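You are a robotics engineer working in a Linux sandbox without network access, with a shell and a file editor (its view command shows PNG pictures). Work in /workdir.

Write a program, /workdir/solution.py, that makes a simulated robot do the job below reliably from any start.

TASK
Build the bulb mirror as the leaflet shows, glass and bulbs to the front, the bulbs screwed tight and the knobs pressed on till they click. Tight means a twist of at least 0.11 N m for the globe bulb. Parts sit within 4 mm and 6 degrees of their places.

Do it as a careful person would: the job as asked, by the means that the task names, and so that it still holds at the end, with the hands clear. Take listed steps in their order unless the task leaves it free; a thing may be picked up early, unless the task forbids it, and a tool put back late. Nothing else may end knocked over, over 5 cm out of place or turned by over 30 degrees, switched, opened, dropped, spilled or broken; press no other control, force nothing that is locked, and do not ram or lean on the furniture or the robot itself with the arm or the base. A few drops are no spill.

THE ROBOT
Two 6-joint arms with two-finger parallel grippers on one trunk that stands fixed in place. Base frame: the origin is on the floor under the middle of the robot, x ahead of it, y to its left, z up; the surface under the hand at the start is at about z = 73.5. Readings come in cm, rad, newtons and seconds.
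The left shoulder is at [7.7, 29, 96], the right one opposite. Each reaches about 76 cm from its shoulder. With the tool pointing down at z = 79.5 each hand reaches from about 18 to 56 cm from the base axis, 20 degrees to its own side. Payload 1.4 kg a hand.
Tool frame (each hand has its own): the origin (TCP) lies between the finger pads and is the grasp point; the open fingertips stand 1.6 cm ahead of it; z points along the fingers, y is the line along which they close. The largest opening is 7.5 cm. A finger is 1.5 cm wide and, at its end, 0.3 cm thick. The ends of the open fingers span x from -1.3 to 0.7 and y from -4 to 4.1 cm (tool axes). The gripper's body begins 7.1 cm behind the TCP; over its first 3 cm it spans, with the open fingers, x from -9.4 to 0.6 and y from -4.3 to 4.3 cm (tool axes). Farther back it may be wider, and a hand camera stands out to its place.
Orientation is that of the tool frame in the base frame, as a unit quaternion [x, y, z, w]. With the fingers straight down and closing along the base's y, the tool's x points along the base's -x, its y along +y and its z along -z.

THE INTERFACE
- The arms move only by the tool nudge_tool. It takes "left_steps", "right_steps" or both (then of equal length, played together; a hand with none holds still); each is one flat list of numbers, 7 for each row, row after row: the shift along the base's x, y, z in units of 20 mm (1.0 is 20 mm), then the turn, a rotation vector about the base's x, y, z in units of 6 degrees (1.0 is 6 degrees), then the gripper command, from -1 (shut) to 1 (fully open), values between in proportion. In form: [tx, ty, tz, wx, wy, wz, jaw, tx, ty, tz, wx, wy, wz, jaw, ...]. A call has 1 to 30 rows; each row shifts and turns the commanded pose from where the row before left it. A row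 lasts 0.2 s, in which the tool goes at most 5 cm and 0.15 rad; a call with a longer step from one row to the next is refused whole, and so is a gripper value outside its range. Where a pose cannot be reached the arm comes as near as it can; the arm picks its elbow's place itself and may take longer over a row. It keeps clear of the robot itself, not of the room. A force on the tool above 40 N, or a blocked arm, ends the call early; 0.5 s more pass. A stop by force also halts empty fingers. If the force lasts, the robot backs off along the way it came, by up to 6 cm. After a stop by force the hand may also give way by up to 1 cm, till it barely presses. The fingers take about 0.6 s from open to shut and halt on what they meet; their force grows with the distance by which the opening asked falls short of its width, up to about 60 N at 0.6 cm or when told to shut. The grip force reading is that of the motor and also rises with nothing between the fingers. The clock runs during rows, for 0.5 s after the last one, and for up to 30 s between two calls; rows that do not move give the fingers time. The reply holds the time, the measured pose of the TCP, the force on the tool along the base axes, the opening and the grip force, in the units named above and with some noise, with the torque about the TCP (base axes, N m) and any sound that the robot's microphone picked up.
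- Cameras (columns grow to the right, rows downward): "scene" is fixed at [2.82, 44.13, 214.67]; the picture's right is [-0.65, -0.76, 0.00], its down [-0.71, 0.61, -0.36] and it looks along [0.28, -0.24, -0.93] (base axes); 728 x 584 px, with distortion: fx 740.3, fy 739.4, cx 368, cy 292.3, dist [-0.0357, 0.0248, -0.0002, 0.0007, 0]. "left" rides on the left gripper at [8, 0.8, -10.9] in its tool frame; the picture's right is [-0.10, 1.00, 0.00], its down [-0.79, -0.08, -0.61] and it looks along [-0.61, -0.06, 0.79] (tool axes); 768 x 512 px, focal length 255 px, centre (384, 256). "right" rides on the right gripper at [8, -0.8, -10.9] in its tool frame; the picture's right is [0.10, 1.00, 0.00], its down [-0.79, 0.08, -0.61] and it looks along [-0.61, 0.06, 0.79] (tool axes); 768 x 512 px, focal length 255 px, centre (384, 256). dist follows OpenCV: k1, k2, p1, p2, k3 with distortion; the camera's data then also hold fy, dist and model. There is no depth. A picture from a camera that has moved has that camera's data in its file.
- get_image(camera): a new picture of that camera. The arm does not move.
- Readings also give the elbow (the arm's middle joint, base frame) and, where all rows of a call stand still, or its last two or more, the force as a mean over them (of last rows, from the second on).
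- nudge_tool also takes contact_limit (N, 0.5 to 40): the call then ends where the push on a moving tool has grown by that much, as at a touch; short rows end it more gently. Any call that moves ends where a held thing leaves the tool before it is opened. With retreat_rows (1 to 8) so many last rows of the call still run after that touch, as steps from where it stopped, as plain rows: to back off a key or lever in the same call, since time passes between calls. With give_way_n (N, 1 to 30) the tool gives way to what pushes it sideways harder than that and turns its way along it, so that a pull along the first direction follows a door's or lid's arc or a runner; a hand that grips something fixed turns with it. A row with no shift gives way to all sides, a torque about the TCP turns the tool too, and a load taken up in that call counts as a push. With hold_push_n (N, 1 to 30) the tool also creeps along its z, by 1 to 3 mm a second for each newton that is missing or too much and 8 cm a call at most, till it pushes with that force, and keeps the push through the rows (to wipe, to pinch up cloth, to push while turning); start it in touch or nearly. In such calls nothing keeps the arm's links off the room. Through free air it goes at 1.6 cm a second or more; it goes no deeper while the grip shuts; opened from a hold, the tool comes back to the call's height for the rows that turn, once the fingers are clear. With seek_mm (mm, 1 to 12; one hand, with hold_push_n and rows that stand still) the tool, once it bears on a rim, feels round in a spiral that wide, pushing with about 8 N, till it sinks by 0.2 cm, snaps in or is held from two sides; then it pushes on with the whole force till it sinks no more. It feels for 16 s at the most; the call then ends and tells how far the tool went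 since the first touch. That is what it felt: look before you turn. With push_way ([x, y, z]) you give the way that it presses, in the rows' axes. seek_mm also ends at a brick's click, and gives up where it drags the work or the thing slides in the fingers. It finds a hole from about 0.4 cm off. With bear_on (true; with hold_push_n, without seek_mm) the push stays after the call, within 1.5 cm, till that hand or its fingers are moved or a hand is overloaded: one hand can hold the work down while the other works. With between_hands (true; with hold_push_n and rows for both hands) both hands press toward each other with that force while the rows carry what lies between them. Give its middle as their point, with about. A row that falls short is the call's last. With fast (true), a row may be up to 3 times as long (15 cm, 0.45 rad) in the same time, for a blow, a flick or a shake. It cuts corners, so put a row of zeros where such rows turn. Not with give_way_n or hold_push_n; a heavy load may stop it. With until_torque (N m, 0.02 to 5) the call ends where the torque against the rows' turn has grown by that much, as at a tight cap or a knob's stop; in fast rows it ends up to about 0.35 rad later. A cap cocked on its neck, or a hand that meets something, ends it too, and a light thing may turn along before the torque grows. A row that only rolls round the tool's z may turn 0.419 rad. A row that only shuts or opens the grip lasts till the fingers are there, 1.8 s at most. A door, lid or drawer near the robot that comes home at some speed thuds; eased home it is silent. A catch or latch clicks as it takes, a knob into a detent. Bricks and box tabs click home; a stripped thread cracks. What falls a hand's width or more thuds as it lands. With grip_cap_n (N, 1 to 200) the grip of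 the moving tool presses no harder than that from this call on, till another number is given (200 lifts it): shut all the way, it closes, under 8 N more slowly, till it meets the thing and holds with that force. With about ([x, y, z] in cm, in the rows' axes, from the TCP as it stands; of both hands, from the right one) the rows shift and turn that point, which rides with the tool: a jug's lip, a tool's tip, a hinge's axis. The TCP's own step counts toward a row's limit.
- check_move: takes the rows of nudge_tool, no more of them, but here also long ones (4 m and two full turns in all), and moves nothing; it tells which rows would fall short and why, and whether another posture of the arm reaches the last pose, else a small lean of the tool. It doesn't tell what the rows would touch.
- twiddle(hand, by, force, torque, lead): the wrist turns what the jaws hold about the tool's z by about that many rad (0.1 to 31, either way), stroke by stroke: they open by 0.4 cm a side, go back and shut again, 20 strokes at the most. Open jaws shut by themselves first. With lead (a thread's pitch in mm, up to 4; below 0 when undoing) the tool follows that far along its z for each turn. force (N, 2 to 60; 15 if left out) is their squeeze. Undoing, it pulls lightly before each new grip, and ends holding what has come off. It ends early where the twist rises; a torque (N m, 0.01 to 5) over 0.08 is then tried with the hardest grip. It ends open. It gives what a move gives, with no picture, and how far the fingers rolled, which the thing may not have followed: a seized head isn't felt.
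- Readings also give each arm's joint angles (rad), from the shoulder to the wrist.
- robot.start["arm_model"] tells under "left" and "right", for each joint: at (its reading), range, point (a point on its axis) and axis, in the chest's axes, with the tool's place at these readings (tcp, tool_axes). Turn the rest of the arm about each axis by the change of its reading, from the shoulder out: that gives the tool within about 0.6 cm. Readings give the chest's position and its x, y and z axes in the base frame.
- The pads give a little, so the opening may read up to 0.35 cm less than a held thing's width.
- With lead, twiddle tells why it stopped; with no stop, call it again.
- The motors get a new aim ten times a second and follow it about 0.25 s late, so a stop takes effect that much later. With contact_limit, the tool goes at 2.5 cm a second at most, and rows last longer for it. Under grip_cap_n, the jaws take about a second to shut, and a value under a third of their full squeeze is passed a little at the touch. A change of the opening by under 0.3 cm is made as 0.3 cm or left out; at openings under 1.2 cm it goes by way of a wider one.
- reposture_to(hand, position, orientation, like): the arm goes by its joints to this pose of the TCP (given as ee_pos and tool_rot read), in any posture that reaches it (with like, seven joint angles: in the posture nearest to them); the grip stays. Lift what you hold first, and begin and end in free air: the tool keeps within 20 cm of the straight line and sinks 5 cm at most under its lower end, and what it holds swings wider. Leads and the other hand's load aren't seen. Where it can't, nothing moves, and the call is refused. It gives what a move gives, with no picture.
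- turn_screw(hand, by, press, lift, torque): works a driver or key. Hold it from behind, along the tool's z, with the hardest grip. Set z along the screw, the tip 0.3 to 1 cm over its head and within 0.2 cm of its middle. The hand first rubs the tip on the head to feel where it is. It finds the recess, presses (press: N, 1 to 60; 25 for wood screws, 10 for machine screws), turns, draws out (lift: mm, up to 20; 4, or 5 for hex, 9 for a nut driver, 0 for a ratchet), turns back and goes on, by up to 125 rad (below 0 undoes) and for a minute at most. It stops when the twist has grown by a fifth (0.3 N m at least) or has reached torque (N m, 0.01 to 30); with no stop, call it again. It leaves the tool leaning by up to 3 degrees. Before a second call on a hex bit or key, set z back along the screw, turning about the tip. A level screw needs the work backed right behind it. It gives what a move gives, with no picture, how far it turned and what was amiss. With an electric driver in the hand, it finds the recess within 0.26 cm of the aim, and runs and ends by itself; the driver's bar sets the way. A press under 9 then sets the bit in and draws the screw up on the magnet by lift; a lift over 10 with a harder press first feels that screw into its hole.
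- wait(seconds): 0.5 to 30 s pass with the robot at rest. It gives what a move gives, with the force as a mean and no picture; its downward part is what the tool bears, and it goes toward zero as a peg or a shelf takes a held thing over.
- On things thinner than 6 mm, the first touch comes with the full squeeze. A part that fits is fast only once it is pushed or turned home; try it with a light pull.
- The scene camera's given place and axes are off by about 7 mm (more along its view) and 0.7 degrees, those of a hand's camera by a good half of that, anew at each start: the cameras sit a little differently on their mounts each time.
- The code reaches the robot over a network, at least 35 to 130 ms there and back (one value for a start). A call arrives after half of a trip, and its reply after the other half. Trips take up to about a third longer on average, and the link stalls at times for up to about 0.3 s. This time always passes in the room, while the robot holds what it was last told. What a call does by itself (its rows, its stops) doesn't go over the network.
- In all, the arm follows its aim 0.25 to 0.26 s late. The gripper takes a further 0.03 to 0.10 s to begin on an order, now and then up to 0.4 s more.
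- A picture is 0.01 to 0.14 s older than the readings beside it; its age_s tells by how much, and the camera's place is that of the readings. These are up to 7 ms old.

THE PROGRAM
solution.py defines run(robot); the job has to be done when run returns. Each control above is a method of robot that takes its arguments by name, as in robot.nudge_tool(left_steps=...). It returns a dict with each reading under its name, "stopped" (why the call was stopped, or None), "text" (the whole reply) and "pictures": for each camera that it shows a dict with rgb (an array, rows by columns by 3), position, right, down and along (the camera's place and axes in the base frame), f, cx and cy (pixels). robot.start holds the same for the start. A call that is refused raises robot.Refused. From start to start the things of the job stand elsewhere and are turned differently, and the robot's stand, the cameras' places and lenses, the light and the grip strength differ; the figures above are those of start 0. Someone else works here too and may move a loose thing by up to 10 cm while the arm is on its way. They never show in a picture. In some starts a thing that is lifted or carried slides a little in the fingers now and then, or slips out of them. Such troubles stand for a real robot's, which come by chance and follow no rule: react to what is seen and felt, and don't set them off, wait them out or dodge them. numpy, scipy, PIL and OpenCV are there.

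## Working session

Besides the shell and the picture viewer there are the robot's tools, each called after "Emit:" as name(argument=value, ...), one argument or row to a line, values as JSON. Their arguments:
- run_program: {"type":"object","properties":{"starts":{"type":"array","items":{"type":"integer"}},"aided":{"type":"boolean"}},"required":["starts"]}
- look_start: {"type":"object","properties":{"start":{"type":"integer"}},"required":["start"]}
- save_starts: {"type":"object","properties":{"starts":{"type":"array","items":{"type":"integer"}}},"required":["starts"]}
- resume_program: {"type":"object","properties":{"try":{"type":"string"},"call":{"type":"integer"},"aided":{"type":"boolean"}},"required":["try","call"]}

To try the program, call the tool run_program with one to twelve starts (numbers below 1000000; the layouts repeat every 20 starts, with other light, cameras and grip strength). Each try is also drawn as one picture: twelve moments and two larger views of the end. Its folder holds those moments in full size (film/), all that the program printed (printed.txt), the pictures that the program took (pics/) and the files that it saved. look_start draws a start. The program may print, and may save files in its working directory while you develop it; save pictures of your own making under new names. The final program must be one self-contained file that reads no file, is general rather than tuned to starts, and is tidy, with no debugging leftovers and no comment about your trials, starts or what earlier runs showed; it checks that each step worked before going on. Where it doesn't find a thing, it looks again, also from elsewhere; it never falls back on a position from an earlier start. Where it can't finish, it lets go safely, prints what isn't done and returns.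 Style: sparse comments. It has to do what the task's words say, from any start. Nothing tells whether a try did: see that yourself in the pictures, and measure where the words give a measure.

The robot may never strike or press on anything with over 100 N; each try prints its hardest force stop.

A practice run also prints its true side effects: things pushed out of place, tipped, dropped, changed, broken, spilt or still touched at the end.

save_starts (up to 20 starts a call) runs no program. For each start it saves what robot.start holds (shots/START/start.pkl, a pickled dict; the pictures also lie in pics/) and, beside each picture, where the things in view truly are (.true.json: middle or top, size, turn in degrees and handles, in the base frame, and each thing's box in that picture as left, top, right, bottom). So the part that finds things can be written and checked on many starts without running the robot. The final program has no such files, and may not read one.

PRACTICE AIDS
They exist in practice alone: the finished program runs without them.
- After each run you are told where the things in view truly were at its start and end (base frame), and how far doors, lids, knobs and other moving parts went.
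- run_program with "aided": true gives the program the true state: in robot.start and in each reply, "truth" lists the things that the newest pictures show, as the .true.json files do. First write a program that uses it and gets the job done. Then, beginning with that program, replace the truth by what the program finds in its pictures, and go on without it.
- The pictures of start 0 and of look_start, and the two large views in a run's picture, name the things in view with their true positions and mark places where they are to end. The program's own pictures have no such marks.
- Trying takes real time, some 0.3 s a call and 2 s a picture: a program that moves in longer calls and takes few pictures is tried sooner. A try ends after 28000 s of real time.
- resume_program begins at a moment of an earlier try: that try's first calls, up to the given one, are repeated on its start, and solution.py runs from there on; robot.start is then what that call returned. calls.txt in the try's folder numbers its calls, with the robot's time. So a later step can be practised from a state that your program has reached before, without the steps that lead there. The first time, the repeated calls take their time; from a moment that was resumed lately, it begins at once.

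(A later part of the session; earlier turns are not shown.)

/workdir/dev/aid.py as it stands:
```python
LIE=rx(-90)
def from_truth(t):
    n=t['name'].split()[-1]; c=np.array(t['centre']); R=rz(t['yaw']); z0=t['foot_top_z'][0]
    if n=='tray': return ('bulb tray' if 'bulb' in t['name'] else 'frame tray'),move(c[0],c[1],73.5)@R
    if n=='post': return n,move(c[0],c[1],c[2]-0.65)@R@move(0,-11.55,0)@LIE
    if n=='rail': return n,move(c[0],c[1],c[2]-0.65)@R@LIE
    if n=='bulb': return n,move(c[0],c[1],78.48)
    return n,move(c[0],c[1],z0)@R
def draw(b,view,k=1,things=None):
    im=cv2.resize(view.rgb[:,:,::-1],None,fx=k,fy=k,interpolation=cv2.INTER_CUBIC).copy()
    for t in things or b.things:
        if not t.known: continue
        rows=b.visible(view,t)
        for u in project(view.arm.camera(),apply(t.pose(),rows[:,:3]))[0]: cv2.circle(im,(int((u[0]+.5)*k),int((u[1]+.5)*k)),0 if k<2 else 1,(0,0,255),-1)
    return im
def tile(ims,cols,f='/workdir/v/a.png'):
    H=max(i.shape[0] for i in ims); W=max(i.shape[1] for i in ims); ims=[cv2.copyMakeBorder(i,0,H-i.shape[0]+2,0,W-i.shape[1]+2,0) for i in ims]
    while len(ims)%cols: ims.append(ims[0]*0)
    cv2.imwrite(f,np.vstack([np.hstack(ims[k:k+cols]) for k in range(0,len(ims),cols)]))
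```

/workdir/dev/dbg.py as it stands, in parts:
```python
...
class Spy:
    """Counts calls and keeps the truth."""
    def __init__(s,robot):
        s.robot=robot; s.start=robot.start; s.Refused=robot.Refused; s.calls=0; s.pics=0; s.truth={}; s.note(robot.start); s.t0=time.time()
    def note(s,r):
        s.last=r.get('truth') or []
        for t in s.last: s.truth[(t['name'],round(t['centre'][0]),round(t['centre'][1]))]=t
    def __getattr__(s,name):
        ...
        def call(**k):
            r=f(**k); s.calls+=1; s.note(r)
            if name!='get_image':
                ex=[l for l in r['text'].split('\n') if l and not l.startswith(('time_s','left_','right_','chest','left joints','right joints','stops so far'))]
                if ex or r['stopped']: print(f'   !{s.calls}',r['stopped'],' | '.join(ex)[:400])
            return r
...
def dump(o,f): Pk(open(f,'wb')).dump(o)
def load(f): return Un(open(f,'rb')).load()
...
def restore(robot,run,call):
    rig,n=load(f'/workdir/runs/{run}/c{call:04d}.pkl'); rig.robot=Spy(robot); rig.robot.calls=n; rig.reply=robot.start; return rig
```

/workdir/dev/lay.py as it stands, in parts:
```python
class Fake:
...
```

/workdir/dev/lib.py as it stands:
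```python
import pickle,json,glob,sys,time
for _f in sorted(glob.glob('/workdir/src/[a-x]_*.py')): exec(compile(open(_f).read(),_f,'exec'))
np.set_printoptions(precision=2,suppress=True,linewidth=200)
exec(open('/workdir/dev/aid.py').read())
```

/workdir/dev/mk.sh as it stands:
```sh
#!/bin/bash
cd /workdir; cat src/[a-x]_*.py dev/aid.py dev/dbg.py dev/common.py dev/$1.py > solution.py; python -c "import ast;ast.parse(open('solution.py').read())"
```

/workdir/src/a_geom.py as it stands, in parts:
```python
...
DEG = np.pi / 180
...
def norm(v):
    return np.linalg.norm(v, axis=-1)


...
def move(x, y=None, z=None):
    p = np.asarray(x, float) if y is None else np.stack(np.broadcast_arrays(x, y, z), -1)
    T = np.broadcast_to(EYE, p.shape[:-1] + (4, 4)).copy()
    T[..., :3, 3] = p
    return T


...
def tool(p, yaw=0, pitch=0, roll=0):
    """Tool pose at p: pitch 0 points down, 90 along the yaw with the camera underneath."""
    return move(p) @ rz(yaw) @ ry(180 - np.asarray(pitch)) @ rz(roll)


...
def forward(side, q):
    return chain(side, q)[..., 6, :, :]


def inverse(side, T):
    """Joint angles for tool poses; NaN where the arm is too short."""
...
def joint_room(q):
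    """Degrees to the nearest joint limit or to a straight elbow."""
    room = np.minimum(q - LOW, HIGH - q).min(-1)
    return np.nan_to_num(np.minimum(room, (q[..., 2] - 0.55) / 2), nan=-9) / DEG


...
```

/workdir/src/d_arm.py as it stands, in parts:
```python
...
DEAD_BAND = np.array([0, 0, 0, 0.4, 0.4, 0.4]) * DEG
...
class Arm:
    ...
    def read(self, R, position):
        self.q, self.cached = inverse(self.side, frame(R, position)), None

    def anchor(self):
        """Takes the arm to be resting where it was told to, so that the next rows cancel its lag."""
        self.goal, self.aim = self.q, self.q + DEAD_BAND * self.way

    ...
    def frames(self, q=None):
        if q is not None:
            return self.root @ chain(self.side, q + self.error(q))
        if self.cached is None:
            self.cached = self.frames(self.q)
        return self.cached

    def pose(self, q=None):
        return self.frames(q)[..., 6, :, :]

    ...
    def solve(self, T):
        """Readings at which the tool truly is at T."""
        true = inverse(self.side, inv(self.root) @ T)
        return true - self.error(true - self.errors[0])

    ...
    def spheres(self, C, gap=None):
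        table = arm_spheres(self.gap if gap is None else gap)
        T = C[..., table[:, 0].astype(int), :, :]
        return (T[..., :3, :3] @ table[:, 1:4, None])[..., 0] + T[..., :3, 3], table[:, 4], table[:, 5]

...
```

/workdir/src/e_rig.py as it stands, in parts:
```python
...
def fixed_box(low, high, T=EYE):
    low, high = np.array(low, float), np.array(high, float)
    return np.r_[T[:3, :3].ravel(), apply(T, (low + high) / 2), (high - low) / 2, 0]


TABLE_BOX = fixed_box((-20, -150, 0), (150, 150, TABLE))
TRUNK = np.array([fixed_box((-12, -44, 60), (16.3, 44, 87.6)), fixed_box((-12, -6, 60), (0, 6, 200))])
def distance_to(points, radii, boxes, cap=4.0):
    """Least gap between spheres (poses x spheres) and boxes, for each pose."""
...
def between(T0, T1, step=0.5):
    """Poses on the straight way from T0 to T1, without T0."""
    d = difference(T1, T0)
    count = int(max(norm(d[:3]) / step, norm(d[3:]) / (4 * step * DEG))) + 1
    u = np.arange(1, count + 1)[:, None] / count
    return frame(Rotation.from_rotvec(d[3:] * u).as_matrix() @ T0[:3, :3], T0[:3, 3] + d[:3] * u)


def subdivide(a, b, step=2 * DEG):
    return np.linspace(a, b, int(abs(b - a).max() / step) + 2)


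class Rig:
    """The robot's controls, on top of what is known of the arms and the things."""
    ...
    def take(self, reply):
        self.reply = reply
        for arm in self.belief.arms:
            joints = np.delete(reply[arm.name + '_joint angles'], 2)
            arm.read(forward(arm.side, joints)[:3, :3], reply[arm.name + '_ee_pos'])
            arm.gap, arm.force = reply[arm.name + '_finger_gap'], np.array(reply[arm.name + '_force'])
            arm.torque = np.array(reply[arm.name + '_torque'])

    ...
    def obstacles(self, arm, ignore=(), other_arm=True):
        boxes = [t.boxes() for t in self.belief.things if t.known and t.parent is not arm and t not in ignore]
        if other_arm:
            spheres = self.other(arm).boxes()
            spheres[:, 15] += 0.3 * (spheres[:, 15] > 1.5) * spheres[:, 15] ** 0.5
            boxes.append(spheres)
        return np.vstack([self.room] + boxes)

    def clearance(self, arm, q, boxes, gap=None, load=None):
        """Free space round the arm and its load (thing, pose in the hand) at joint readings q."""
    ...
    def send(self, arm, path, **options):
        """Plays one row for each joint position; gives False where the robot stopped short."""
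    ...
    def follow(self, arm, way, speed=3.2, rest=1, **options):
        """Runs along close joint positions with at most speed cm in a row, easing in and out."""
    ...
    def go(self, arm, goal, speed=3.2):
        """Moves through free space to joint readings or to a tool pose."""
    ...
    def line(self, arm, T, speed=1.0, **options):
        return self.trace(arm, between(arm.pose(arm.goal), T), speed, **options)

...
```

```bash
cd /workdir; python - <<'E'
import pickle,numpy as np
np.set_printoptions(precision=3,suppress=True,linewidth=200)
import glob
for f in glob.glob('runs/00[5-8]*/L.pkl'):
    print(f)
    L=pickle.load(open(f,'rb'))
    if len(L[0])!=4: continue
    for t,g,q,ts in L: print(t,g,q,ts)
E
```

```text
runs/008_start8/L.pkl
go [0. 0. 0. 0. 0. 0.] [-0.118 -0.184 -0.252  0.761 -0.628 -0.66 ] 3.0
still [0. 0. 0. 0. 0. 0.] [-0.058 -0.185 -0.219  0.678 -0.438 -0.534] 3.8
still [0. 0. 0. 0. 0. 0.] [-0.058 -0.179 -0.202  0.655 -0.438 -0.534] 4.7
still [0. 0. 0. 0. 0. 0.] [-0.07  -0.117 -0.308  0.806 -0.475 -0.523] 5.5
still [0. 0. 0. 0. 0. 0.] [-0.07  -0.111 -0.291  0.783 -0.475 -0.523] 6.3
still [0. 0. 0. 0. 0. 0.] [-0.07  -0.111 -0.291  0.783 -0.475 -0.523] 7.1
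still [0. 0. 0. 0. 0. 0.] [-0.07  -0.105 -0.275  0.761 -0.475 -0.523] 8.0
wait [0. 0. 0. 0. 0. 0.] [-0.064 -0.119 -0.235  0.736 -0.472 -0.518] 9.6
wait [0. 0. 0. 0. 0. 0.] [-0.064 -0.113 -0.218  0.714 -0.472 -0.518] 11.2
wait [0. 0. 0. 0. 0. 0.] [-0.064 -0.113 -0.218  0.714 -0.472 -0.518] 12.8
wait [0. 0. 0. 0. 0. 0.] [-0.102 -0.104 -0.205  0.682 -0.489 -0.553] 14.4
pic [0. 0. 0. 0. 0. 0.] [-0.163 -0.088 -0.325  0.818 -0.583 -0.52 ] 14.4
pic [0. 0. 0. 0. 0. 0.] [-0.163 -0.088 -0.325  0.818 -0.583 -0.52 ] 14.4
pic [0. 0. 0. 0. 0. 0.] [-0.163 -0.088 -0.325  0.818 -0.583 -0.52 ] 14.4
j0 [0.06 0.   0.   0.   0.   0.  ] [-0.102 -0.098 -0.188  0.66  -0.489 -0.553] 15.6
j0 [0.12 0.   0.   0.   0.   0.  ] [ 0.117 -0.034 -0.27   0.726 -0.391 -0.35 ] 16.5
j0 [0.18 0.   0.   0.   0.   0.  ] [ 0.123 -0.053 -0.247  0.725 -0.389 -0.345] 17.3
j0 [0.24 0.   0.   0.   0.   0.  ] [ 0.123 -0.053 -0.247  0.725 -0.389 -0.345] 18.1
j0 [0.3 0.  0.  0.  0.  0. ] [ 0.231 -0.026 -0.211  0.686 -0.341 -0.245] 18.9
j0 [0.36 0.   0.   0.   0.   0.  ] [ 0.199 -0.043 -0.191  0.675 -0.355 -0.275] 19.8
j0 [0.3 0.  0.  0.  0.  0. ] [ 0.199 -0.037 -0.174  0.652 -0.355 -0.275] 20.6
j0 [0.24 0.   0.   0.   0.   0.  ] [ 0.199 -0.037 -0.174  0.652 -0.355 -0.275] 21.4
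j0 [0.18 0.   0.   0.   0.   0.  ] [ 0.199 -0.037 -0.174  0.652 -0.355 -0.275] 22.2
j0 [0.12 0.   0.   0.   0.   0.  ] [ 0.199 -0.037 -0.174  0.652 -0.355 -0.275] 23.1
j0 [0.06 0.   0.   0.   0.   0.  ] [ 0.076 -0.097  0.096  0.318 -0.352 -0.296] 23.9
j0 [0. 0. 0. 0. 0. 0.] [-0.059 -0.142  0.126  0.316 -0.385 -0.306] 24.7
j0 [-0.06  0.    0.    0.    0.    0.  ] [-0.059 -0.136  0.143  0.293 -0.385 -0.306] 25.6
j0 [-0.12  0.    0.    0.    0.    0.  ] [-0.164 -0.07   0.032  0.437 -0.437 -0.268] 26.4
j0 [-0.18  0.    0.    0.    0.    0.  ] [-0.171  0.028 -0.035  0.404 -0.44  -0.274] 27.2
j0 [-0.12  0.    0.    0.    0.    0.  ] [-0.12  -0.037  0.1    0.223 -0.413 -0.363] 28.0
j0 [-0.06  0.    0.    0.    0.    0.  ] [-0.114 -0.05   0.139  0.199 -0.41  -0.357] 28.9
j0 [0. 0. 0. 0. 0. 0.] [-0.114 -0.05   0.139  0.199 -0.41  -0.357] 29.7
j1 [0.   0.06 0.   0.   0.   0.  ] [-0.079  0.073 -0.041  0.418 -0.293 -0.21 ] 30.5
j1 [0.   0.12 0.   0.   0.   0.  ] [-0.069 -0.05   0.241  0.08  -0.377 -0.323] 31.3
j1 [0.   0.18 0.   0.   0.   0.  ] [-0.059 -0.016  0.225  0.064 -0.373 -0.314] 32.1
j1 [0.   0.24 0.   0.   0.   0.  ] [-0.075 -0.018  0.251  0.036 -0.38  -0.328] 33.0
j1 [0.  0.3 0.  0.  0.  0. ] [-0.06   0.05   0.398 -0.148 -0.386 -0.308] 33.8
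j1 [0.   0.36 0.   0.   0.   0.  ] [-0.154  0.234  0.401 -0.137 -0.49  -0.351] 34.6
j1 [0.  0.3 0.  0.  0.  0. ] [ 0.034  0.265  0.315 -0.052 -0.433 -0.291] 35.4
j1 [0.   0.24 0.   0.   0.   0.  ] [-0.081  0.282  0.164 -0.041 -0.427 -0.305] 36.3
j1 [0.   0.18 0.   0.   0.   0.  ] [-0.077  0.31   0.059  0.036 -0.425 -0.301] 37.1
j1 [0.   0.12 0.   0.   0.   0.  ] [ 0.011  0.23   0.138 -0.052 -0.354 -0.242] 37.9
j1 [0.   0.06 0.   0.   0.   0.  ] [ 0.025  0.1    0.204 -0.013 -0.335 -0.236] 38.7
j1 [0. 0. 0. 0. 0. 0.] [ 0.031  0.081  0.227 -0.014 -0.332 -0.23 ] 39.6
j1 [ 0.   -0.06  0.    0.    0.    0.  ] [ 0.096  0.102  0.18   0.013 -0.33  -0.284] 40.4
j1 [ 0.   -0.12  0.    0.    0.    0.  ] [-0.025  0.086  0.125  0.037 -0.464 -0.261] 41.2
j1 [ 0.   -0.18  0.    0.    0.    0.  ] [-0.035  0.047  0.124  0.075 -0.468 -0.27 ] 42.0
j1 [ 0.   -0.12  0.    0.    0.    0.  ] [-0.11   0.054  0.118  0.057 -0.502 -0.34 ] 42.9
j1 [ 0.   -0.06  0.    0.    0.    0.  ] [-0.103 -0.014  0.268 -0.024 -0.499 -0.333] 43.7
j1 [0. 0. 0. 0. 0. 0.] [-0.049  0.029  0.243  0.004 -0.368 -0.304] 44.5
j2 [0.   0.   0.06 0.   0.   0.  ] [-0.049  0.029  0.243  0.004 -0.368 -0.304] 45.4
j2 [0.   0.   0.12 0.   0.   0.  ] [-0.065  0.071  0.241  0.005 -0.243 -0.226] 46.2
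j2 [0.   0.   0.18 0.   0.   0.  ] [-0.059  0.014  0.308 -0.049 -0.373 -0.314] 47.0
j2 [0.   0.   0.24 0.   0.   0.  ] [-0.125  0.035  0.36   0.    -0.446 -0.346] 47.9
j2 [0.  0.  0.3 0.  0.  0. ] [-0.049  0.034  0.383 -0.005 -0.412 -0.276] 48.7
j2 [0.   0.   0.36 0.   0.   0.  ] [-0.137  0.124  0.303  0.011 -0.319 -0.264] 49.5
j2 [0.  0.  0.3 0.  0.  0. ] [-0.055  0.062  0.36  -0.075 -0.251 -0.21 ] 50.3
j2 [0.   0.   0.24 0.   0.   0.  ] [-0.045  0.084  0.311 -0.045 -0.247 -0.2  ] 51.1
j2 [0.   0.   0.18 0.   0.   0.  ] [-0.192  0.09   0.063  0.007 -0.348 -0.23 ] 52.0
j2 [0.   0.   0.12 0.   0.   0.  ] [-0.085  0.148 -0.052  0.075 -0.326 -0.246] 52.8
j2 [0.   0.   0.06 0.   0.   0.  ] [-0.134  0.111 -0.082  0.143 -0.322 -0.177] 53.6
j2 [0. 0. 0. 0. 0. 0.] [-0.147  0.041  0.181  0.044 -0.385 -0.281] 54.4
j2 [ 0.    0.   -0.06  0.    0.    0.  ] [-0.062  0.084  0.106  0.05  -0.48  -0.296] 55.3
j2 [ 0.    0.   -0.12  0.    0.    0.  ] [ 0.009  0.001  0.211 -0.066 -0.417 -0.251] 56.1
j2 [ 0.    0.   -0.18  0.    0.    0.  ] [ 0.009 -0.005  0.194 -0.043 -0.417 -0.251] 56.9
j2 [ 0.    0.   -0.12  0.    0.    0.  ] [ 0.004  0.015  0.172 -0.042 -0.419 -0.257] 57.7
j2 [ 0.    0.   -0.06  0.    0.    0.  ] [ 0.004  0.009  0.155 -0.019 -0.419 -0.257] 58.6
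j2 [0. 0. 0. 0. 0. 0.] [-0.065 -0.014  0.254 -0.065 -0.317 -0.227] 59.4
w [0.  0.  0.  0.2 0.2 0.2] [-0.23   0.076  0.01   0.065 -0.365 -0.265] 60.2
w [0.  0.  0.  0.4 0.4 0.4] [-0.065  0.021  0.086 -0.008 -0.18  -0.271] 61.0
w [0.  0.  0.  0.6 0.6 0.6] [-0.01   0.041  0.075  0.011  0.248 -0.077] 61.9
w [0.  0.  0.  0.8 0.8 0.8] [-0.018  0.029  0.27   0.015  0.451  0.011] 62.7
w [0. 0. 0. 1. 1. 1.] [-0.267 -0.048  0.269  0.328  0.463  0.148] 63.5
w [0.  0.  0.  1.2 1.2 1.2] [-0.079  0.032  0.241  0.416  0.81   0.51 ] 64.3
w [0. 0. 0. 1. 1. 1.] [-0.228  0.042 -0.015  0.798  0.87   0.604] 65.2
w [0.  0.  0.  0.8 0.8 0.8] [-0.023  0.092 -0.179  1.043  0.876  0.589] 66.0
w [0.  0.  0.  0.6 0.6 0.6] [-0.098  0.059 -0.165  1.01   0.737  0.538] 66.8
w [0.  0.  0.  0.4 0.4 0.4] [-0.024  0.018 -0.105  0.988  0.624  0.52 ] 67.7
w [0.  0.  0.  0.2 0.2 0.2] [-0.076 -0.016  0.216  0.655  0.495  0.491] 68.5
w [0. 0. 0. 0. 0. 0.] [0.022 0.036 0.195 0.464 0.452 0.459] 69.3
w [ 0.   0.   0.  -0.2 -0.2 -0.2] [-0.012  0.016  0.085  0.395  0.231  0.332] 70.1
w [ 0.   0.   0.  -0.4 -0.4 -0.4] [0.015 0.046 0.052 0.391 0.217 0.242] 71.0
w [ 0.   0.   0.  -0.6 -0.6 -0.6] [-0.028  0.023  0.079  0.018 -0.137 -0.122] 71.8
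w [ 0.   0.   0.  -0.8 -0.8 -0.8] [ 0.027  0.058 -0.001 -0.158 -0.452 -0.257] 72.6
w [ 0.  0.  0. -1. -1. -1.] [-0.018  0.108 -0.093 -0.235 -0.441 -0.32 ] 73.4
w [ 0.   0.   0.  -0.8 -0.8 -0.8] [-0.108  0.04  -0.119 -0.235 -0.602 -0.502] 74.2
w [ 0.   0.   0.  -0.6 -0.6 -0.6] [-0.083 -0.089  0.223 -0.304 -0.635 -0.451] 75.1
w [ 0.   0.   0.  -0.4 -0.4 -0.4] [-0.088 -0.053  0.239 -0.204 -0.535 -0.342] 75.9
w [ 0.   0.   0.  -0.2 -0.2 -0.2] [-0.133 -0.009  0.13  -0.257 -0.524 -0.404] 76.7
w [0. 0. 0. 0. 0. 0.] [ 0.025 -0.045  0.157 -0.29  -0.315 -0.302] 77.5
```

```bash
cd /workdir; python - <<'E'
s=open('dev/dbg.py').read()
s=s.replace("""            r=f(**k); s.calls+=1; s.note(r)
""","""            r=f(**k); s.calls+=1; s.note(r)
            with open('log.pkl','ab') as o: pickle.dump((s.calls,name,k,{a:b for a,b in r.items() if a not in('pictures','truth')}),o)
""")
s+='''
def calls(run):
    f=open(__import__('glob').glob(f'/workdir/runs/{run}*')[0]+'/log.pkl','rb'); L=[]
    while 1:
        try: L.append(pickle.load(f))
        except EOFError: return L
'''
open('dev/dbg.py','w').write(s)
E
cat > dev/x4.py <<'E'
def run(robot):
    s=restore(robot,'010_start14',47); a=s.left; DEAD_BAND[:]=0
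    a.anchor(); s.line(a,move(0,0,4)@a.pose(),0.5); a.anchor(); q0=a.goal.copy(); T=forward(1,q0)
    def rec(t):
        print(t,'cmd',(forward(1,a.goal)-T)[:3,3],'at',(forward(1,a.q)-T)[:3,3],'dq',(a.q-a.goal)/DEG,'F',a.force)
    for sp in(0.25,0.25,1.0):
        for d in((0,0,-1),(0,0,-2),(0,0,-1),(0,0,0)):
            s.follow(a,inverse(1,between(forward(1,a.goal),move(d)@T)),sp); rec('sp%.2f'%sp)
    for ax in range(3):
        for k in(1,2,3,4,5,4,3,2,1,0,-1,-2,-1,0):
            s.send(a,[inverse(1,move(np.eye(3)[ax]*k*0.15)@T)]); rec('ax%d'%ax)
    for k in range(3): s.take(s.robot.wait(seconds=2)); rec('wait')
E
dev/mk.sh x4
```

```text
(no output)
```

Emit:
resume_program(
  try="010_start14",
  call=47,
  aided=true,
)

```text
start 14: the program ran to its end; ended at 150 s after 58 calls; force stops 0; side effects: lamp post is still touched; picture: runs/011_start14/film.png
truly, at the start (base frame, cm): mirror base middle [36.0, -4.3, 75.5], turned -87.0 degrees; mirror post middle [39.7, 28.5, 76.0], turned -91.0 degrees; mirror post middle [39.5, 20.8, 76.0], turned -91.0 degrees; mirror top rail middle [39.2, 36.4, 76.0], turned -1.0 degrees; gold finial middle [23.9, 33.1, 75.5], turned -91.0 degrees; gold finial middle [23.4, 28.7, 75.5], turned 94.0 degrees; mirror pane middle [46.8, -34.9, 82.1], turned -92.0 degrees; globe bulb middle [30.1, -27.0, 77.3], turned -92.0 degrees; globe bulb middle [29.8, -34.4, 77.3], turned -92.0 degrees; globe bulb middle [29.6, -41.8, 77.3], turned -92.0 degrees; globe bulb middle [37.6, -27.3, 77.3], turned -92.0 degrees; globe bulb middle [37.3, -34.7, 77.3], turned -92.0 degrees; globe bulb middle [37.1, -42.0, 77.3], turned -92.0 degrees; control knob middle [23.5, -30.2, 74.8], turned -92.0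 degrees; control knob middle [23.2, -38.2, 74.8], turned -92.0 degrees; bulb tray middle [35.3, -34.6, 74.8], turned -92.0 degrees
truly, at the end (base frame, cm): mirror base middle [36.0, -4.3, 75.5], turned -87.0 degrees; mirror post middle [39.7, 28.5, 76.0], turned -91.0 degrees; mirror post middle [38.1, -15.0, 92.9], turned -87.0 degrees; mirror top rail middle [39.2, 36.4, 76.0], turned -1.0 degrees; gold finial middle [23.9, 33.1, 75.5], turned -91.0 degrees; gold finial middle [23.4, 28.7, 75.5], turned 94.0 degrees; mirror pane middle [46.8, -34.9, 82.1], turned -92.0 degrees; globe bulb middle [29.8, -34.4, 77.3], turned -92.0 degrees; globe bulb middle [29.6, -41.8, 77.3], turned -92.0 degrees; globe bulb middle [37.6, -27.3, 77.3], turned -92.0 degrees; globe bulb middle [37.3, -34.7, 77.3], turned -92.0 degrees; globe bulb middle [37.1, -42.0, 77.3], turned -92.0 degrees; control knob middle [23.5, -30.2, 74.8], turned -92.0 degrees; control knob middle [23.2, -38.2, 74.8], turned -92.0 degrees; bulb tray middle [35.3, -34.6, 74.8], turned -92.0 degrees; mirror leaflet middle [65.4, 4.7, 86.8], turned -92.0 degrees
2.2 -1.9]
ax1 cmd [ 0.    0.15 -0.  ] at [-0.02  0.11  0.56] dq [ 0.01 -0.77  0.26 -0.19 -0.14 -0.1 ] F [-1.1  3.  -1.4]
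ax1 cmd [ 0. -0. -0.] at [-0.06 -0.1   0.56] dq [ 0.07 -0.68  0.03  0.04 -0.18 -0.19] F [-0.9  3.  -1.1]
ax1 cmd [ 0.   -0.15  0.  ] at [ 0.   -0.3   0.51] dq [ 0.01 -0.54 -0.06 -0.16 -0.3  -0.44] F [-1.   2.4 -2. ]
ax1 cmd [ 0.  -0.3  0. ] at [-0.01 -0.35  0.56] dq [-0.02 -0.8   0.29 -0.3  -0.32 -0.49] F [-0.7  2.7 -0.5]
ax1 cmd [ 0.   -0.15  0.  ] at [-0.02 -0.34  0.55] dq [ 0.05 -0.45 -0.38  0.23 -0.28 -0.39] F [-1.2  0.6 -0.2]
ax1 cmd [ 0. -0. -0.] at [-0.01 -0.15  0.37] dq [ 0.03 -0.23 -0.44  0.37 -0.21 -0.24] F [-1.1 -1.  -1.4]
ax2 cmd [ 0.   -0.    0.15] at [ 0.02 -0.13  0.4 ] dq [-0.01 -0.15 -0.28  0.08 -0.24 -0.3 ] F [ 0.1 -1.  -1.4]
ax2 cmd [ 0.  -0.   0.3] at [-0.02 -0.18  0.44] dq [ 0.04 -0.05 -0.17 -0.21 -0.28 -0.39] F [ 0.3 -2.6 -1.5]
ax2 cmd [0.   0.   0.45] at [-0.04 -0.16  0.44] dq [ 0.06  0.05 -0.01 -0.4  -0.27 -0.37] F [ 1.2 -1.7 -1.7]
ax2 cmd [ 0.  -0.   0.6] at [-0.09 -0.11  0.6 ] dq [ 0.09 -0.02  0.   -0.13 -0.25 -0.32] F [ 0.9 -1.6 -2.7]
ax2 cmd [ 0.   -0.    0.75] at [-0.07 -0.05  0.66] dq [ 0.06  0.07 -0.01  0.01 -0.19 -0.2 ] F [ 0.6  0.3 -1.8]
ax2 cmd [ 0.  -0.   0.6] at [-0.08 -0.06  0.67] dq [ 0.07 -0.03 -0.26  0.44 -0.18 -0.18] F [ 0.  -0.3 -1.9]
ax2 cmd [0.   0.   0.45] at [-0.04  0.03  0.55] dq [-0.01 -0.15 -0.18  0.54 -0.24 -0.3 ] F [ 0.  -2.  -1.4]
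ax2 cmd [ 0.  -0.   0.3] at [-0.08  0.07  0.47] dq [ 0.02 -0.24 -0.26  0.92 -0.22 -0.26] F [ 0.9 -2.6 -1.6]
ax2 cmd [ 0.   -0.    0.15] at [-0.1   0.06  0.42] dq [ 0.04 -0.32 -0.38  1.15 -0.2  -0.22] F [-0.2 -0.5 -0.8]
ax2 cmd [ 0. -0. -0.] at [-0.11  0.03  0.4 ] dq [ 0.07 -0.37 -0.6   1.46 -0.18 -0.19] F [-0.4 -0.8  0.1]
ax2 cmd [ 0.    0.   -0.15] at [-0.1   0.1   0.27] dq [ 0.02 -0.59 -0.21  1.11 -0.21 -0.25] F [-0.3 -1.3 -1.1]
ax2 cmd [ 0.  -0.  -0.3] at [-0.12  0.07  0.22] dq [ 0.06 -0.63 -0.39  1.38 -0.19 -0.2 ] F [-0.1 -0.7  0. ]
ax2 cmd [ 0.    0.   -0.15] at [-0.09  0.16  0.14] dq [-0.01 -0.55 -0.    0.94 -0.24 -0.3 ] F [-0.1 -1.1 -0.6]
ax2 cmd [ 0. -0. -0.] at [-0.1   0.14  0.17] dq [ 0.01 -0.45  0.17  0.58 -0.22 -0.28] F [ 0.5 -0.2 -0.9]
wait cmd [ 0. -0. -0.] at [-0.1   0.14  0.17] dq [ 0.01 -0.45  0.17  0.58 -0.22 -0.28] F [ 0.7 -0.3 -1.6]
wait cmd [ 0. -0. -0.] at [-0.1   0.14  0.16] dq [ 0.01 -0.45  0.18  0.56 -0.22 -0.28] F [ 0.1 -0.1 -1. ]
wait cmd [ 0. -0. -0.] at [-0.1   0.13  0.16] dq [ 0.01 -0.42  0.14  0.59 -0.22 -0.27] F [ 0.   0.7 -2.2]
```

```bash
cd /workdir; head -36 runs/011_start14/printed.txt; cat > /tmp/a.py <<'E'
exec(open('/workdir/dev/lib.py').read()); exec(open('/workdir/dev/dbg.py').read())
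L=calls('011'); np.set_printoptions(precision=3)
for n,name,k,r in L[28:]:
    print(n,r['time_s'],r['left_ee_pos'],r['left_joint angles'],r['left_force'],r['left_torque'])
print(L[30][3]['text'])
E
python /tmp/a.py
```

```text
sp0.25 cmd [ 0. -0. -1.] at [-0.07  0.22 -0.57] dq [ 0.01 -0.72  0.14  0.87  0.12  0.01] F [ 0.5  0.5 -1.4]
sp0.25 cmd [ 0.  0. -2.] at [-0.05  0.2  -1.54] dq [-0.01 -0.76  0.2   0.72  0.11 -0.01] F [-0.7  0.9 -0.5]
sp0.25 cmd [ 0. -0. -1.] at [-0.05  0.03 -1.09] dq [ 0.04 -0.05  0.36 -0.37  0.03  0.06] F [-0.7 -0.2 -1.8]
sp0.25 cmd [ 0. -0. -0.] at [ 0.03  0.   -0.12] dq [-0.03  0.08  0.22 -0.45 -0.02 -0.05] F [ 0.3 -0.4 -2.9]
sp0.25 cmd [ 0. -0. -1.] at [-0.08  0.19 -0.59] dq [ 0.01 -0.7   0.12  0.88  0.    0.01] F [-0.3 -1.5 -0.4]
sp0.25 cmd [ 0.  0. -2.] at [-0.06  0.1  -1.45] dq [ 0.02 -0.67 -0.3   1.28  0.02  0.03] F [-0.9  0.9 -0.5]
sp0.25 cmd [ 0. -0. -1.] at [-0.07  0.06 -1.11] dq [ 0.05 -0.08  0.44 -0.34  0.04  0.08] F [ 0.1  0.3 -2. ]
sp0.25 cmd [ 0. -0. -0.] at [-0.07  0.02 -0.06] dq [0.07 0.02 0.05 0.14 0.05 0.1 ] F [ 0.3  0.4 -2.8]
sp1.00 cmd [ 0. -0. -1.] at [-0.13  0.15 -0.49] dq [ 0.08 -0.79  0.06  1.    0.05  0.12] F [-0.5 -0.5 -0.4]
sp1.00 cmd [ 0.  0. -2.] at [-0.03  0.18 -1.56] dq [-0.03 -0.65 -0.04  1.03  0.06  0.12] F [-0.8  0.8 -0.9]
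sp1.00 cmd [ 0. -0. -1.] at [-0.06  0.05 -1.13] dq [ 0.04 -0.04  0.41 -0.37  0.03  0.07] F [-1.1 -0.2 -2.4]
sp1.00 cmd [ 0. -0. -0.] at [-0.06  0.01 -0.12] dq [0.06 0.1  0.05 0.04 0.04 0.09] F [ 0.2  0.1 -3. ]
ax0 cmd [ 0.15 -0.    0.  ] at [ 0.08 -0.03  0.04] dq [ 0.1  -0.04  0.01  0.08  0.15  0.32] F [ 0.5  0.  -2.1]
ax0 cmd [ 0.3 -0.   0. ] at [0.19 0.08 0.02] dq [ 0.11 -0.17  0.24  0.12  0.2   0.13] F [ 0.2 -1.9 -2.1]
ax0 cmd [0.45 0.   0.  ] at [0.35 0.22 0.  ] dq [ 0.08 -0.23  0.35  0.32  0.33  0.07] F [ 0.2 -0.2 -1.9]
ax0 cmd [ 0.6 -0.   0. ] at [0.43 0.22 0.06] dq [ 0.14 -0.4   0.51  0.33  0.34  0.27] F [-0.2  1.3 -0.8]
ax0 cmd [0.75 0.   0.  ] at [0.54 0.3  0.07] dq [ 0.15 -0.49  0.55  0.6   0.36  0.19] F [ 0.7 -0.1 -2.1]
ax0 cmd [ 0.6 -0.   0. ] at [0.51 0.28 0.08] dq [ 0.02 -0.46  0.53  0.28  0.18 -0.17] F [ 0.3 -0.8 -2.7]
ax0 cmd [0.45 0.   0.  ] at [0.41 0.18 0.09] dq [-0.   -0.23  0.08  0.53  0.13 -0.16] F [ 0.8 -2.2 -1.8]
ax0 cmd [ 0.3 -0.   0. ] at [0.27 0.12 0.11] dq [-0.01 -0.27  0.16  0.18 -0.04 -0.51] F [ 0.5 -2.1 -1.4]
ax0 cmd [ 0.15 -0.    0.  ] at [0.2  0.07 0.09] dq [-0.08 -0.1  -0.08  0.16 -0.08 -0.61] F [ 1.3 -2.9 -1.6]
ax0 cmd [ 0. -0. -0.] at [-0.02 -0.09  0.09] dq [ 0.03 -0.02 -0.19  0.02 -0.21 -0.59] F [ 1.2 -0.9 -2.5]
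ax0 cmd [-0.15  0.    0.  ] at [-0.15 -0.07 -0.03] dq [-0.02  0.09 -0.19  0.04 -0.32 -0.6 ] F [ 0.7 -2.7 -1. ]
ax0 cmd [-0.3 -0.  -0. ] at [-0.28 -0.11  0.02] dq [-0.05 -0.   -0.09 -0.23 -0.46 -0.73] F [ 1.2 -1.8 -2.4]
ax0 cmd [-0.15  0.    0.  ] at [-0.24 -0.08  0.  ] dq [ 0.06 -0.07  0.04 -0.06 -0.34 -0.48] F [ 0.1 -0.3 -1.8]
ax0 cmd [ 0. -0. -0.] at [-0.11 -0.02  0.06] dq [ 0.07 -0.23  0.18 -0.   -0.26 -0.35] F [ 0.1 -0.6 -1.3]
ax1 cmd [ 0.    0.15 -0.  ] at [-0.07  0.08  0.02] dq [ 0.06  0.08 -0.39  0.56 -0.18 -0.19] F [ 0.7 -2.5 -2.2]
ax1 cmd [-0.   0.3  0. ] at [-0.12  0.35 -0.13] dq [ 0.08  0.16 -0.34  0.95 -0.09  0.  ] F [ 0.6 -3.5 -2.2]
ax1 cmd [0.   0.45 0.  ] at [-0.11  0.57 -0.13] dq [ 0.04  0.06 -0.21  0.98 -0.12 -0.06] F [ 0.7 -3.7 -1.4]
ax1 cmd [0.  0.6 0. ] at [-0.16  0.69 -0.05] dq [ 0.11  0.04 -0.37  1.28 -0.03  0.13] F [ 0.8 -2.2 -2.3]
ax1 cmd [0.   0.75 0.  ] at [-0.19  0.85 -0.08] dq [ 0.14  0.05 -0.35  1.34 -0.01  0.18] F [ 0.3 -3.2 -1.5]
ax1 cmd [0.  0.6 0. ] at [-0.18  0.79 -0.03] dq [ 0.09 -0.22  0.07  1.01 -0.05  0.1 ] F [-0.3  0.8 -2. ]
ax1 cmd [0.   0.45 0.  ] at [-0.18  0.63  0.12] dq [ 0.09 -0.51  0.39  0.56 -0.09  0.02] F [-0.2  0.8 -1.9]
ax1 cmd [-0.   0.3  0. ] at [-0.07  0.31  0.51] dq [ 0.04 -0.77  0.26  0.09 -0.12 -0.05] F [-1.1  2.2 -1.9]
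ax1 cmd [ 0.    0.15 -0.  ] at [-0.02  0.11  0.56] dq [ 0.01 -0.77  0.26 -0.19 -0.14 -0.1 ] F [-1.1  3.  -1.4]
ax1 cmd [ 0. -0. -0.] at [-0.06 -0.1   0.56] dq [ 0.07 -0.68  0.03  0.04 -0.18 -0.19] F [-0.9  3.  -1.1]
76 122.0 [37.66, -15.38, 90.07] [1.197, 0.761, 0.0, 1.442, 0.185, 2.628, 0.791] [0.6, -3.5, -2.2] [-0.01, 0.02, -0.01]
77 122.7 [37.67, -15.16, 90.07] [1.197, 0.756, 0.0, 1.449, 0.185, 2.628, 0.791] [0.7, -3.7, -1.4] [0.04, -0.03, -0.02]
78 123.5 [37.62, -15.04, 90.15] [1.196, 0.749, 0.0, 1.457, 0.183, 2.628, 0.791] [0.8, -2.2, -2.3] [0.02, -0.01, 0.04]
79 124.3 [37.59, -14.88, 90.12] [1.196, 0.744, 0.0, 1.47, 0.176, 2.628, 0.791] [0.3, -3.2, -1.5] [0.02, 0.02, 0.02]
80 125.1 [37.6, -14.94, 90.17] [1.196, 0.744, 0.0, 1.468, 0.176, 2.628, 0.791] [-0.3, 0.8, -2.0] [-0.01, 0.0, -0.01]
81 125.9 [37.6, -15.1, 90.32] [1.197, 0.745, 0.0, 1.461, 0.176, 2.628, 0.791] [-0.2, 0.8, -1.9] [0.0, 0.03, 0.07]
82 126.6 [37.71, -15.42, 90.71] [1.197, 0.745, 0.0, 1.447, 0.176, 2.628, 0.791] [-1.1, 2.2, -1.9] [-0.01, 0.01, 0.01]
83 127.4 [37.76, -15.62, 90.76] [1.197, 0.75, 0.0, 1.438, 0.176, 2.628, 0.791] [-1.1, 3.0, -1.4] [-0.05, -0.01, -0.02]
84 128.2 [37.72, -15.83, 90.76] [1.199, 0.757, 0.0, 1.428, 0.182, 2.628, 0.791] [-0.9, 3.0, -1.1] [0.01, -0.02, 0.0]
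85 129.0 [37.78, -16.03, 90.71] [1.201, 0.766, 0.0, 1.415, 0.187, 2.628, 0.791] [-1.0, 2.4, -2.0] [-0.03, 0.02, -0.01]
86 129.8 [37.77, -16.08, 90.76] [1.201, 0.768, 0.0, 1.408, 0.192, 2.628, 0.791] [-0.7, 2.7, -0.5] [0.0, 0.02, 0.01]
87 130.5 [37.76, -16.07, 90.75] [1.201, 0.768, 0.0, 1.408, 0.194, 2.628, 0.791] [-1.2, 0.6, -0.2] [0.0, 0.01, 0.0]
88 131.3 [37.77, -15.88, 90.57] [1.199, 0.766, 0.0, 1.415, 0.192, 2.628, 0.791] [-1.1, -1.0, -1.4] [0.01, 0.02, -0.01]
89 132.1 [37.8, -15.86, 90.6] [1.199, 0.766, 0.0, 1.415, 0.192, 2.628, 0.791] [0.1, -1.0, -1.4] [-0.04, 0.03, -0.02]
90 132.9 [37.76, -15.91, 90.64] [1.201, 0.764, 0.0, 1.415, 0.194, 2.628, 0.791] [0.3, -2.6, -1.5] [-0.03, -0.01, -0.01]
91 133.7 [37.74, -15.89, 90.64] [1.201, 0.764, 0.0, 1.415, 0.195, 2.628, 0.791] [1.2, -1.7, -1.7] [-0.05, -0.04, 0.02]
92 134.5 [37.69, -15.84, 90.8] [1.201, 0.761, 0.0, 1.415, 0.201, 2.628, 0.791] [0.9, -1.6, -2.7] [-0.03, -0.02, -0.02]
93 135.3 [37.71, -15.78, 90.86] [1.199, 0.761, 0.0, 1.412, 0.206, 2.628, 0.791] [0.6, 0.3, -1.8] [-0.01, -0.02, 0.01]
94 136.1 [37.7, -15.79, 90.87] [1.199, 0.761, 0.0, 1.41, 0.209, 2.628, 0.791] [0.0, -0.3, -1.9] [-0.04, 0.02, 0.0]
95 136.8 [37.74, -15.7, 90.75] [1.199, 0.761, 0.0, 1.414, 0.208, 2.628, 0.791] [0.0, -2.0, -1.4] [0.0, 0.02, -0.02]
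96 137.6 [37.7, -15.66, 90.67] [1.199, 0.761, 0.0, 1.417, 0.208, 2.628, 0.791] [0.9, -2.6, -1.6] [0.0, 0.02, 0.01]
97 138.4 [37.68, -15.67, 90.62] [1.199, 0.761, 0.0, 1.417, 0.208, 2.628, 0.791] [-0.2, -0.5, -0.8] [0.01, 0.0, 0.02]
98 139.2 [37.67, -15.7, 90.6] [1.199, 0.763, 0.0, 1.417, 0.206, 2.628, 0.791] [-0.4, -0.8, 0.1] [0.03, 0.04, -0.02]
99 140.0 [37.68, -15.63, 90.47] [1.199, 0.763, 0.0, 1.422, 0.199, 2.628, 0.791] [-0.3, -1.3, -1.1] [0.04, 0.0, -0.01]
100 140.8 [37.66, -15.66, 90.42] [1.199, 0.763, 0.0, 1.424, 0.197, 2.628, 0.791] [-0.1, -0.7, 0.0] [0.0, 0.01, -0.03]
101 141.6 [37.69, -15.57, 90.34] [1.199, 0.763, 0.0, 1.428, 0.195, 2.628, 0.791] [-0.1, -1.1, -0.6] [0.01, 0.05, -0.01]
102 142.3 [37.68, -15.59, 90.37] [1.199, 0.763, 0.0, 1.426, 0.195, 2.628, 0.791] [0.5, -0.2, -0.9] [0.04, 0.01, 0.02]
103 144.9 [37.68, -15.59, 90.37] [1.199, 0.763, 0.0, 1.426, 0.195, 2.628, 0.791] [0.7, -0.3, -1.6] [-0.03, 0.0, 0.03]
104 147.5 [37.68, -15.59, 90.36] [1.199, 0.763, 0.0, 1.426, 0.195, 2.628, 0.791] [0.1, -0.1, -1.0] [-0.01, 0.0, 0.01]
105 150.1 [37.68, -15.6, 90.36] [1.199, 0.763, 0.0, 1.426, 0.195, 2.628, 0.791] [0.0, 0.7, -2.2] [0.01, -0.04, 0.01]
time_s: 123.5
left_ee_pos: [37.62, -15.04, 90.15]
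left_tool_rot: [-0.02, 0.824, -0.009, 0.566]
left_force: [0.8, -2.2, -2.3]
left_torque: [0.02, -0.01, 0.04]
left_finger_gap: 3.59
left_grip_force: 41.2
left_joint angles: [1.196, 0.749, 0.0, 1.457, 0.183, 2.628, 0.791]
left_elbow: [13.3, 11.38, 115.31]
right_ee_pos: [47.83, -19.31, 86.22]
right_tool_rot: [-0.269, 0.954, 0.039, 0.125]
right_force: [1.3, -0.4, 1.2]
right_torque: [-0.03, -0.02, -0.03]
right_finger_gap: 7.49
right_grip_force: 0.0
right_joint angles: [0.246, 0.609, 0.0, 1.485, 0.798, 1.487, -0.293]
right_elbow: [22.62, -25.79, 117.69]
left joints allow a turn about the tool's z of: [2.967, -1.222]
chest position: [0.01, 0.01, 96.01]
chest axes: [[1.0, 0.0, 0.0], [0.0, 1.0, 0.0], [0.0, 0.0, 1.0]]
```

```bash
cd /workdir; cat > dev/x5.py <<'E'
def run(robot):
    rig=Rig(Spy(robot)); rng=np.random.default_rng(int(robot.start['left_ee_pos'][0]*100)%1000); DEAD_BAND[:]=0
    rig.room=np.array([TABLE_BOX,fixed_box((20,-100,0),(90,100,84)),fixed_box((42,-60,0),(90,0,91)),fixed_box((55,-100,0),(90,100,150))]); L=[]
    for a in rig.belief.arms: a.anchor()
    for a in rig.belief.arms: rig.go(a,tool((27,42*a.side,104),20*a.side,15))
    for a in rig.belief.arms:
        for k in range(16):
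            while 1:
                T=tool((rng.uniform(22,52),a.side*rng.uniform(-25,45),rng.uniform(90,106)),rng.uniform(-60,60),rng.uniform(0,100),rng.uniform(-90,90))
                q=a.solve(T)
                if joint_room(q)>6 and rig.clearance(a,q,rig.obstacles(a)).min()>3.5: break
            try: rig.go(a,T)
            except Failed: continue
            q0=a.goal.copy(); s=rng.choice([-1,1],6)*np.array([1,1.2,1.2,2,1.5,1.5])*DEG; row=[a.q-a.goal]
            for m in(1,-1,1,0):
                rig.follow(a,subdivide(a.goal,q0+m*s)[1:],1.0); row.append(a.q-a.goal)
            L.append((a.side,q0,s,np.array(row)))
        rig.go(a,tool((27,42*a.side,104),20*a.side,15))
    pickle.dump(L,open('L.pkl','wb'))
E
dev/mk.sh x5
```

```text
(no output)
```

Emit:
run_program(
  starts=[7,8],
  aided=true,
)

```text
start 7: the simulator could not run this start; take another

start 8: the simulator could not run this start; take another
```

```bash
cd /workdir; ls runs; tail -20 solution.py; ls runs/012* 2>/dev/null; cat runs/012*/printed.txt 2>/dev/null | tail
```

```text
002_start0
003_start0
004_start15
004_start2
004_start5
004_start9
005_start8
006_start8
007_start8
008_start8
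009_start7
009_start8
010_start14
011_start14
012_start7
012_start8
        print(tag,s.robot.calls,'d',d[:3],d[3:]/DEG,'sd',sd[:3]*10,'F',arm.force,arm.torque,'gap',arm.gap)
def run(robot):
    rig=Rig(Spy(robot)); rng=np.random.default_rng(int(robot.start['left_ee_pos'][0]*100)%1000); DEAD_BAND[:]=0
    rig.room=np.array([TABLE_BOX,fixed_box((20,-100,0),(90,100,84)),fixed_box((42,-60,0),(90,0,91)),fixed_box((55,-100,0),(90,100,150))]); L=[]
    for a in rig.belief.arms: a.anchor()
    for a in rig.belief.arms: rig.go(a,tool((27,42*a.side,104),20*a.side,15))
    for a in rig.belief.arms:
        for k in range(16):
            while 1:
                T=tool((rng.uniform(22,52),a.side*rng.uniform(-25,45),rng.uniform(90,106)),rng.uniform(-60,60),rng.uniform(0,100),rng.uniform(-90,90))
                q=a.solve(T)
                if joint_room(q)>6 and rig.clearance(a,q,rig.obstacles(a)).min()>3.5: break
            try: rig.go(a,T)
            except Failed: continue
            q0=a.goal.copy(); s=rng.choice([-1,1],6)*np.array([1,1.2,1.2,2,1.5,1.5])*DEG; row=[a.q-a.goal]
            for m in(1,-1,1,0):
                rig.follow(a,subdivide(a.goal,q0+m*s)[1:],1.0); row.append(a.q-a.goal)
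            L.append((a.side,q0,s,np.array(row)))
        rig.go(a,tool((27,42*a.side,104),20*a.side,15))
    pickle.dump(L,open('L.pkl','wb'))
runs/012_start7:
log.pkl
pics
printed.txt
solution.py

runs/012_start8:
log.pkl
pics
printed.txt
solution.py
```

Emit:
run_program(
  starts=[9,14],
  aided=true,
)

```text
start 9: the simulator could not run this start; take another

start 14: the simulator could not run this start; take another
```

```bash
cd /workdir; ls runs | tail -5; for d in runs/012* runs/013*; do echo $d; ls -la $d | tail -n +4; tail -3 $d/printed.txt; done; cat > /tmp/a.py <<'E'
exec(open('/workdir/dev/lib.py').read()); exec(open('/workdir/dev/dbg.py').read())
for r in ('012_start7','012_start8','013_start9','013_start14'):
    try: L=calls(r)
    except Exception as e: print(r,e); continue
    print(r,len(L))
    for n,name,k,x in L[-2:]: print('  ',n,name,{a:len(b) for a,b in k.items()},x['time_s'],x['stopped'],x['left_ee_pos'],x['right_ee_pos'])
E
python /tmp/a.py; free -m; df -h /workdir | tail -1; ps aux --sort=-%mem | head -5 | cut -c1-150
```

```text
011_start14
012_start7
012_start8
013_start14
013_start9
runs/012_start7
drwxr-xr-x  2 agent agent  4096 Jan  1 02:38 .link
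-rw-r--r--  1 agent agent  4567 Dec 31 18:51 log.pkl
drwxr-xr-x  2 agent agent  4096 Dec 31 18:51 pics
-rw-r--r--  1 agent agent     0 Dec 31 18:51 printed.txt
-rw-r--r--  1 agent agent 61446 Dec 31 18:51 solution.py
runs/012_start8
drwxr-xr-x  2 agent agent  4096 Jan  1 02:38 .link
-rw-r--r--  1 agent agent  4625 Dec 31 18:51 log.pkl
drwxr-xr-x  2 agent agent  4096 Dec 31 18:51 pics
-rw-r--r--  1 agent agent     0 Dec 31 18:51 printed.txt
-rw-r--r--  1 agent agent 61446 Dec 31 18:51 solution.py
runs/013_start14
drwxr-xr-x  2 agent agent  4096 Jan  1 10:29 .link
-rw-r--r--  1 agent agent  4639 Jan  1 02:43 log.pkl
drwxr-xr-x  2 agent agent  4096 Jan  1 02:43 pics
-rw-r--r--  1 agent agent     0 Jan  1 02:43 printed.txt
-rw-r--r--  1 agent agent 61446 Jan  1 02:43 solution.py
runs/013_start9
drwxr-xr-x  2 agent agent  4096 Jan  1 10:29 .link
-rw-r--r--  1 agent agent  5005 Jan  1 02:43 log.pkl
drwxr-xr-x  2 agent agent  4096 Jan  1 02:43 pics
-rw-r--r--  1 agent agent     0 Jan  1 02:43 printed.txt
-rw-r--r--  1 agent agent 61446 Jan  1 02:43 solution.py
012_start7 2
   1 nudge_tool {'left_steps': 49} 2.0 None [26.96, 42.19, 103.92] [26.08, -45.87, 101.33]
   2 nudge_tool {'right_steps': 49} 4.0 None [26.97, 42.17, 103.94] [26.85, -42.14, 103.98]
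012_start8 2
   1 nudge_tool {'left_steps': 49} 2.0 None [27.06, 42.15, 104.07] [22.56, -49.67, 98.43]
   2 nudge_tool {'right_steps': 56} 4.2 None [27.02, 42.12, 104.09] [26.88, -42.05, 103.93]
013_start9 2
   1 nudge_tool {'left_steps': 98} 3.4 None [26.82, 41.88, 103.92] [26.22, -45.61, 96.23]
   2 nudge_tool {'right_steps': 49} 5.4 None [26.83, 41.87, 103.91] [27.0, -42.23, 103.86]
013_start14 2
   1 nudge_tool {'left_steps': 49} 2.1 None [27.04, 42.27, 103.93] [31.68, -28.61, 96.25]
   2 nudge_tool {'right_steps': 56} 4.3 None [27.05, 42.26, 103.95] [26.94, -42.17, 103.91]
               total        used        free      shared  buff/cache   available
Mem:            3984         357        3584          13         262        3627
Swap:              0           0           0
/dev/vda        252G  1.9G   80G   3% /
USER       PID %CPU %MEM    VSZ   RSS TTY      STAT START   TIME COMMAND
root         1  0.2  0.3  65028 13112 ?        S<Ll  2026   2:23 /process_api --firecracker-init --addr 0.0.0.0:2024 --max-ws-buffer-size 32768 --bloc
agent      448  0.0  0.1   6244  5264 ?        Ss    2026   0:00 bash /dev/fd/3
agent     3181  0.0  0.1   7112  4208 ?        R    11:14   0:00 ps aux --sort=-%mem
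```

```bash
cd /workdir; cat > /tmp/a.py <<'E'
exec(open('/workdir/dev/lib.py').read()); exec(open('/workdir/dev/lay.py').read())
rig=Rig(Fake(8)); a=rig.left; rng=np.random.default_rng(0); c=[]
for k in range(300):
    T=tool((rng.uniform(22,52),rng.uniform(-25,45),rng.uniform(90,106)),rng.uniform(-60,60),rng.uniform(0,100),rng.uniform(-90,90))
    c.append(rig.clearance(a,a.solve(T),rig.obstacles(a))[0])
print('largest clearance',max(c),np.percentile(c,[50,75,90]))
C=a.frames(a.q[None]); ce,r,b=a.spheres(C); r=r+b
own=norm(ce[:,12:,None]-ce[:,None,:9])-r[12:,None]-r[:9]+3; print('own',own[:,2:].min())
column = fixed_box((0, -5.5, -5), (0, 5.5, 7), a.shoulder) + np.r_[np.zeros(12), 5.5, 0, 0, 0]
print('col',distance_to(ce[:,10:],r[10:],column[None]),'trunk',distance_to(ce,r,TRUNK))
E
timeout 100 python /tmp/a.py
cat >> dev/dbg.py <<'E'
import faulthandler,threading
LIMIT=1500
def watchdog(spy):
    def loop():
        last,t=-1,time.time()
        while 1:
            time.sleep(5)
            if spy.calls!=last: last,t=spy.calls,time.time()
            if time.time()-t>300 or time.time()-spy.t0>LIMIT:
                print('WATCHDOG',spy.calls,flush=True); faulthandler.dump_traceback(open('hang.txt','w')); os._exit(3)
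    threading.Thread(target=loop,daemon=True).start()
E
sed -i 's/s.note(robot.start); s.t0=time.time()/s.note(robot.start); s.t0=time.time(); watchdog(s)/' dev/dbg.py; grep -n watchdog dev/dbg.py
```

```text
largest clearance 2.9000000000000057 [2.9 2.9 2.9]
own 9.437509272618048
col [4.] trunk [2.9]
6:        s.robot=robot; s.start=robot.start; s.Refused=robot.Refused; s.calls=0; s.pics=0; s.truth={}; s.note(robot.start); s.t0=time.time(); watchdog(s)
56:def watchdog(spy):
```

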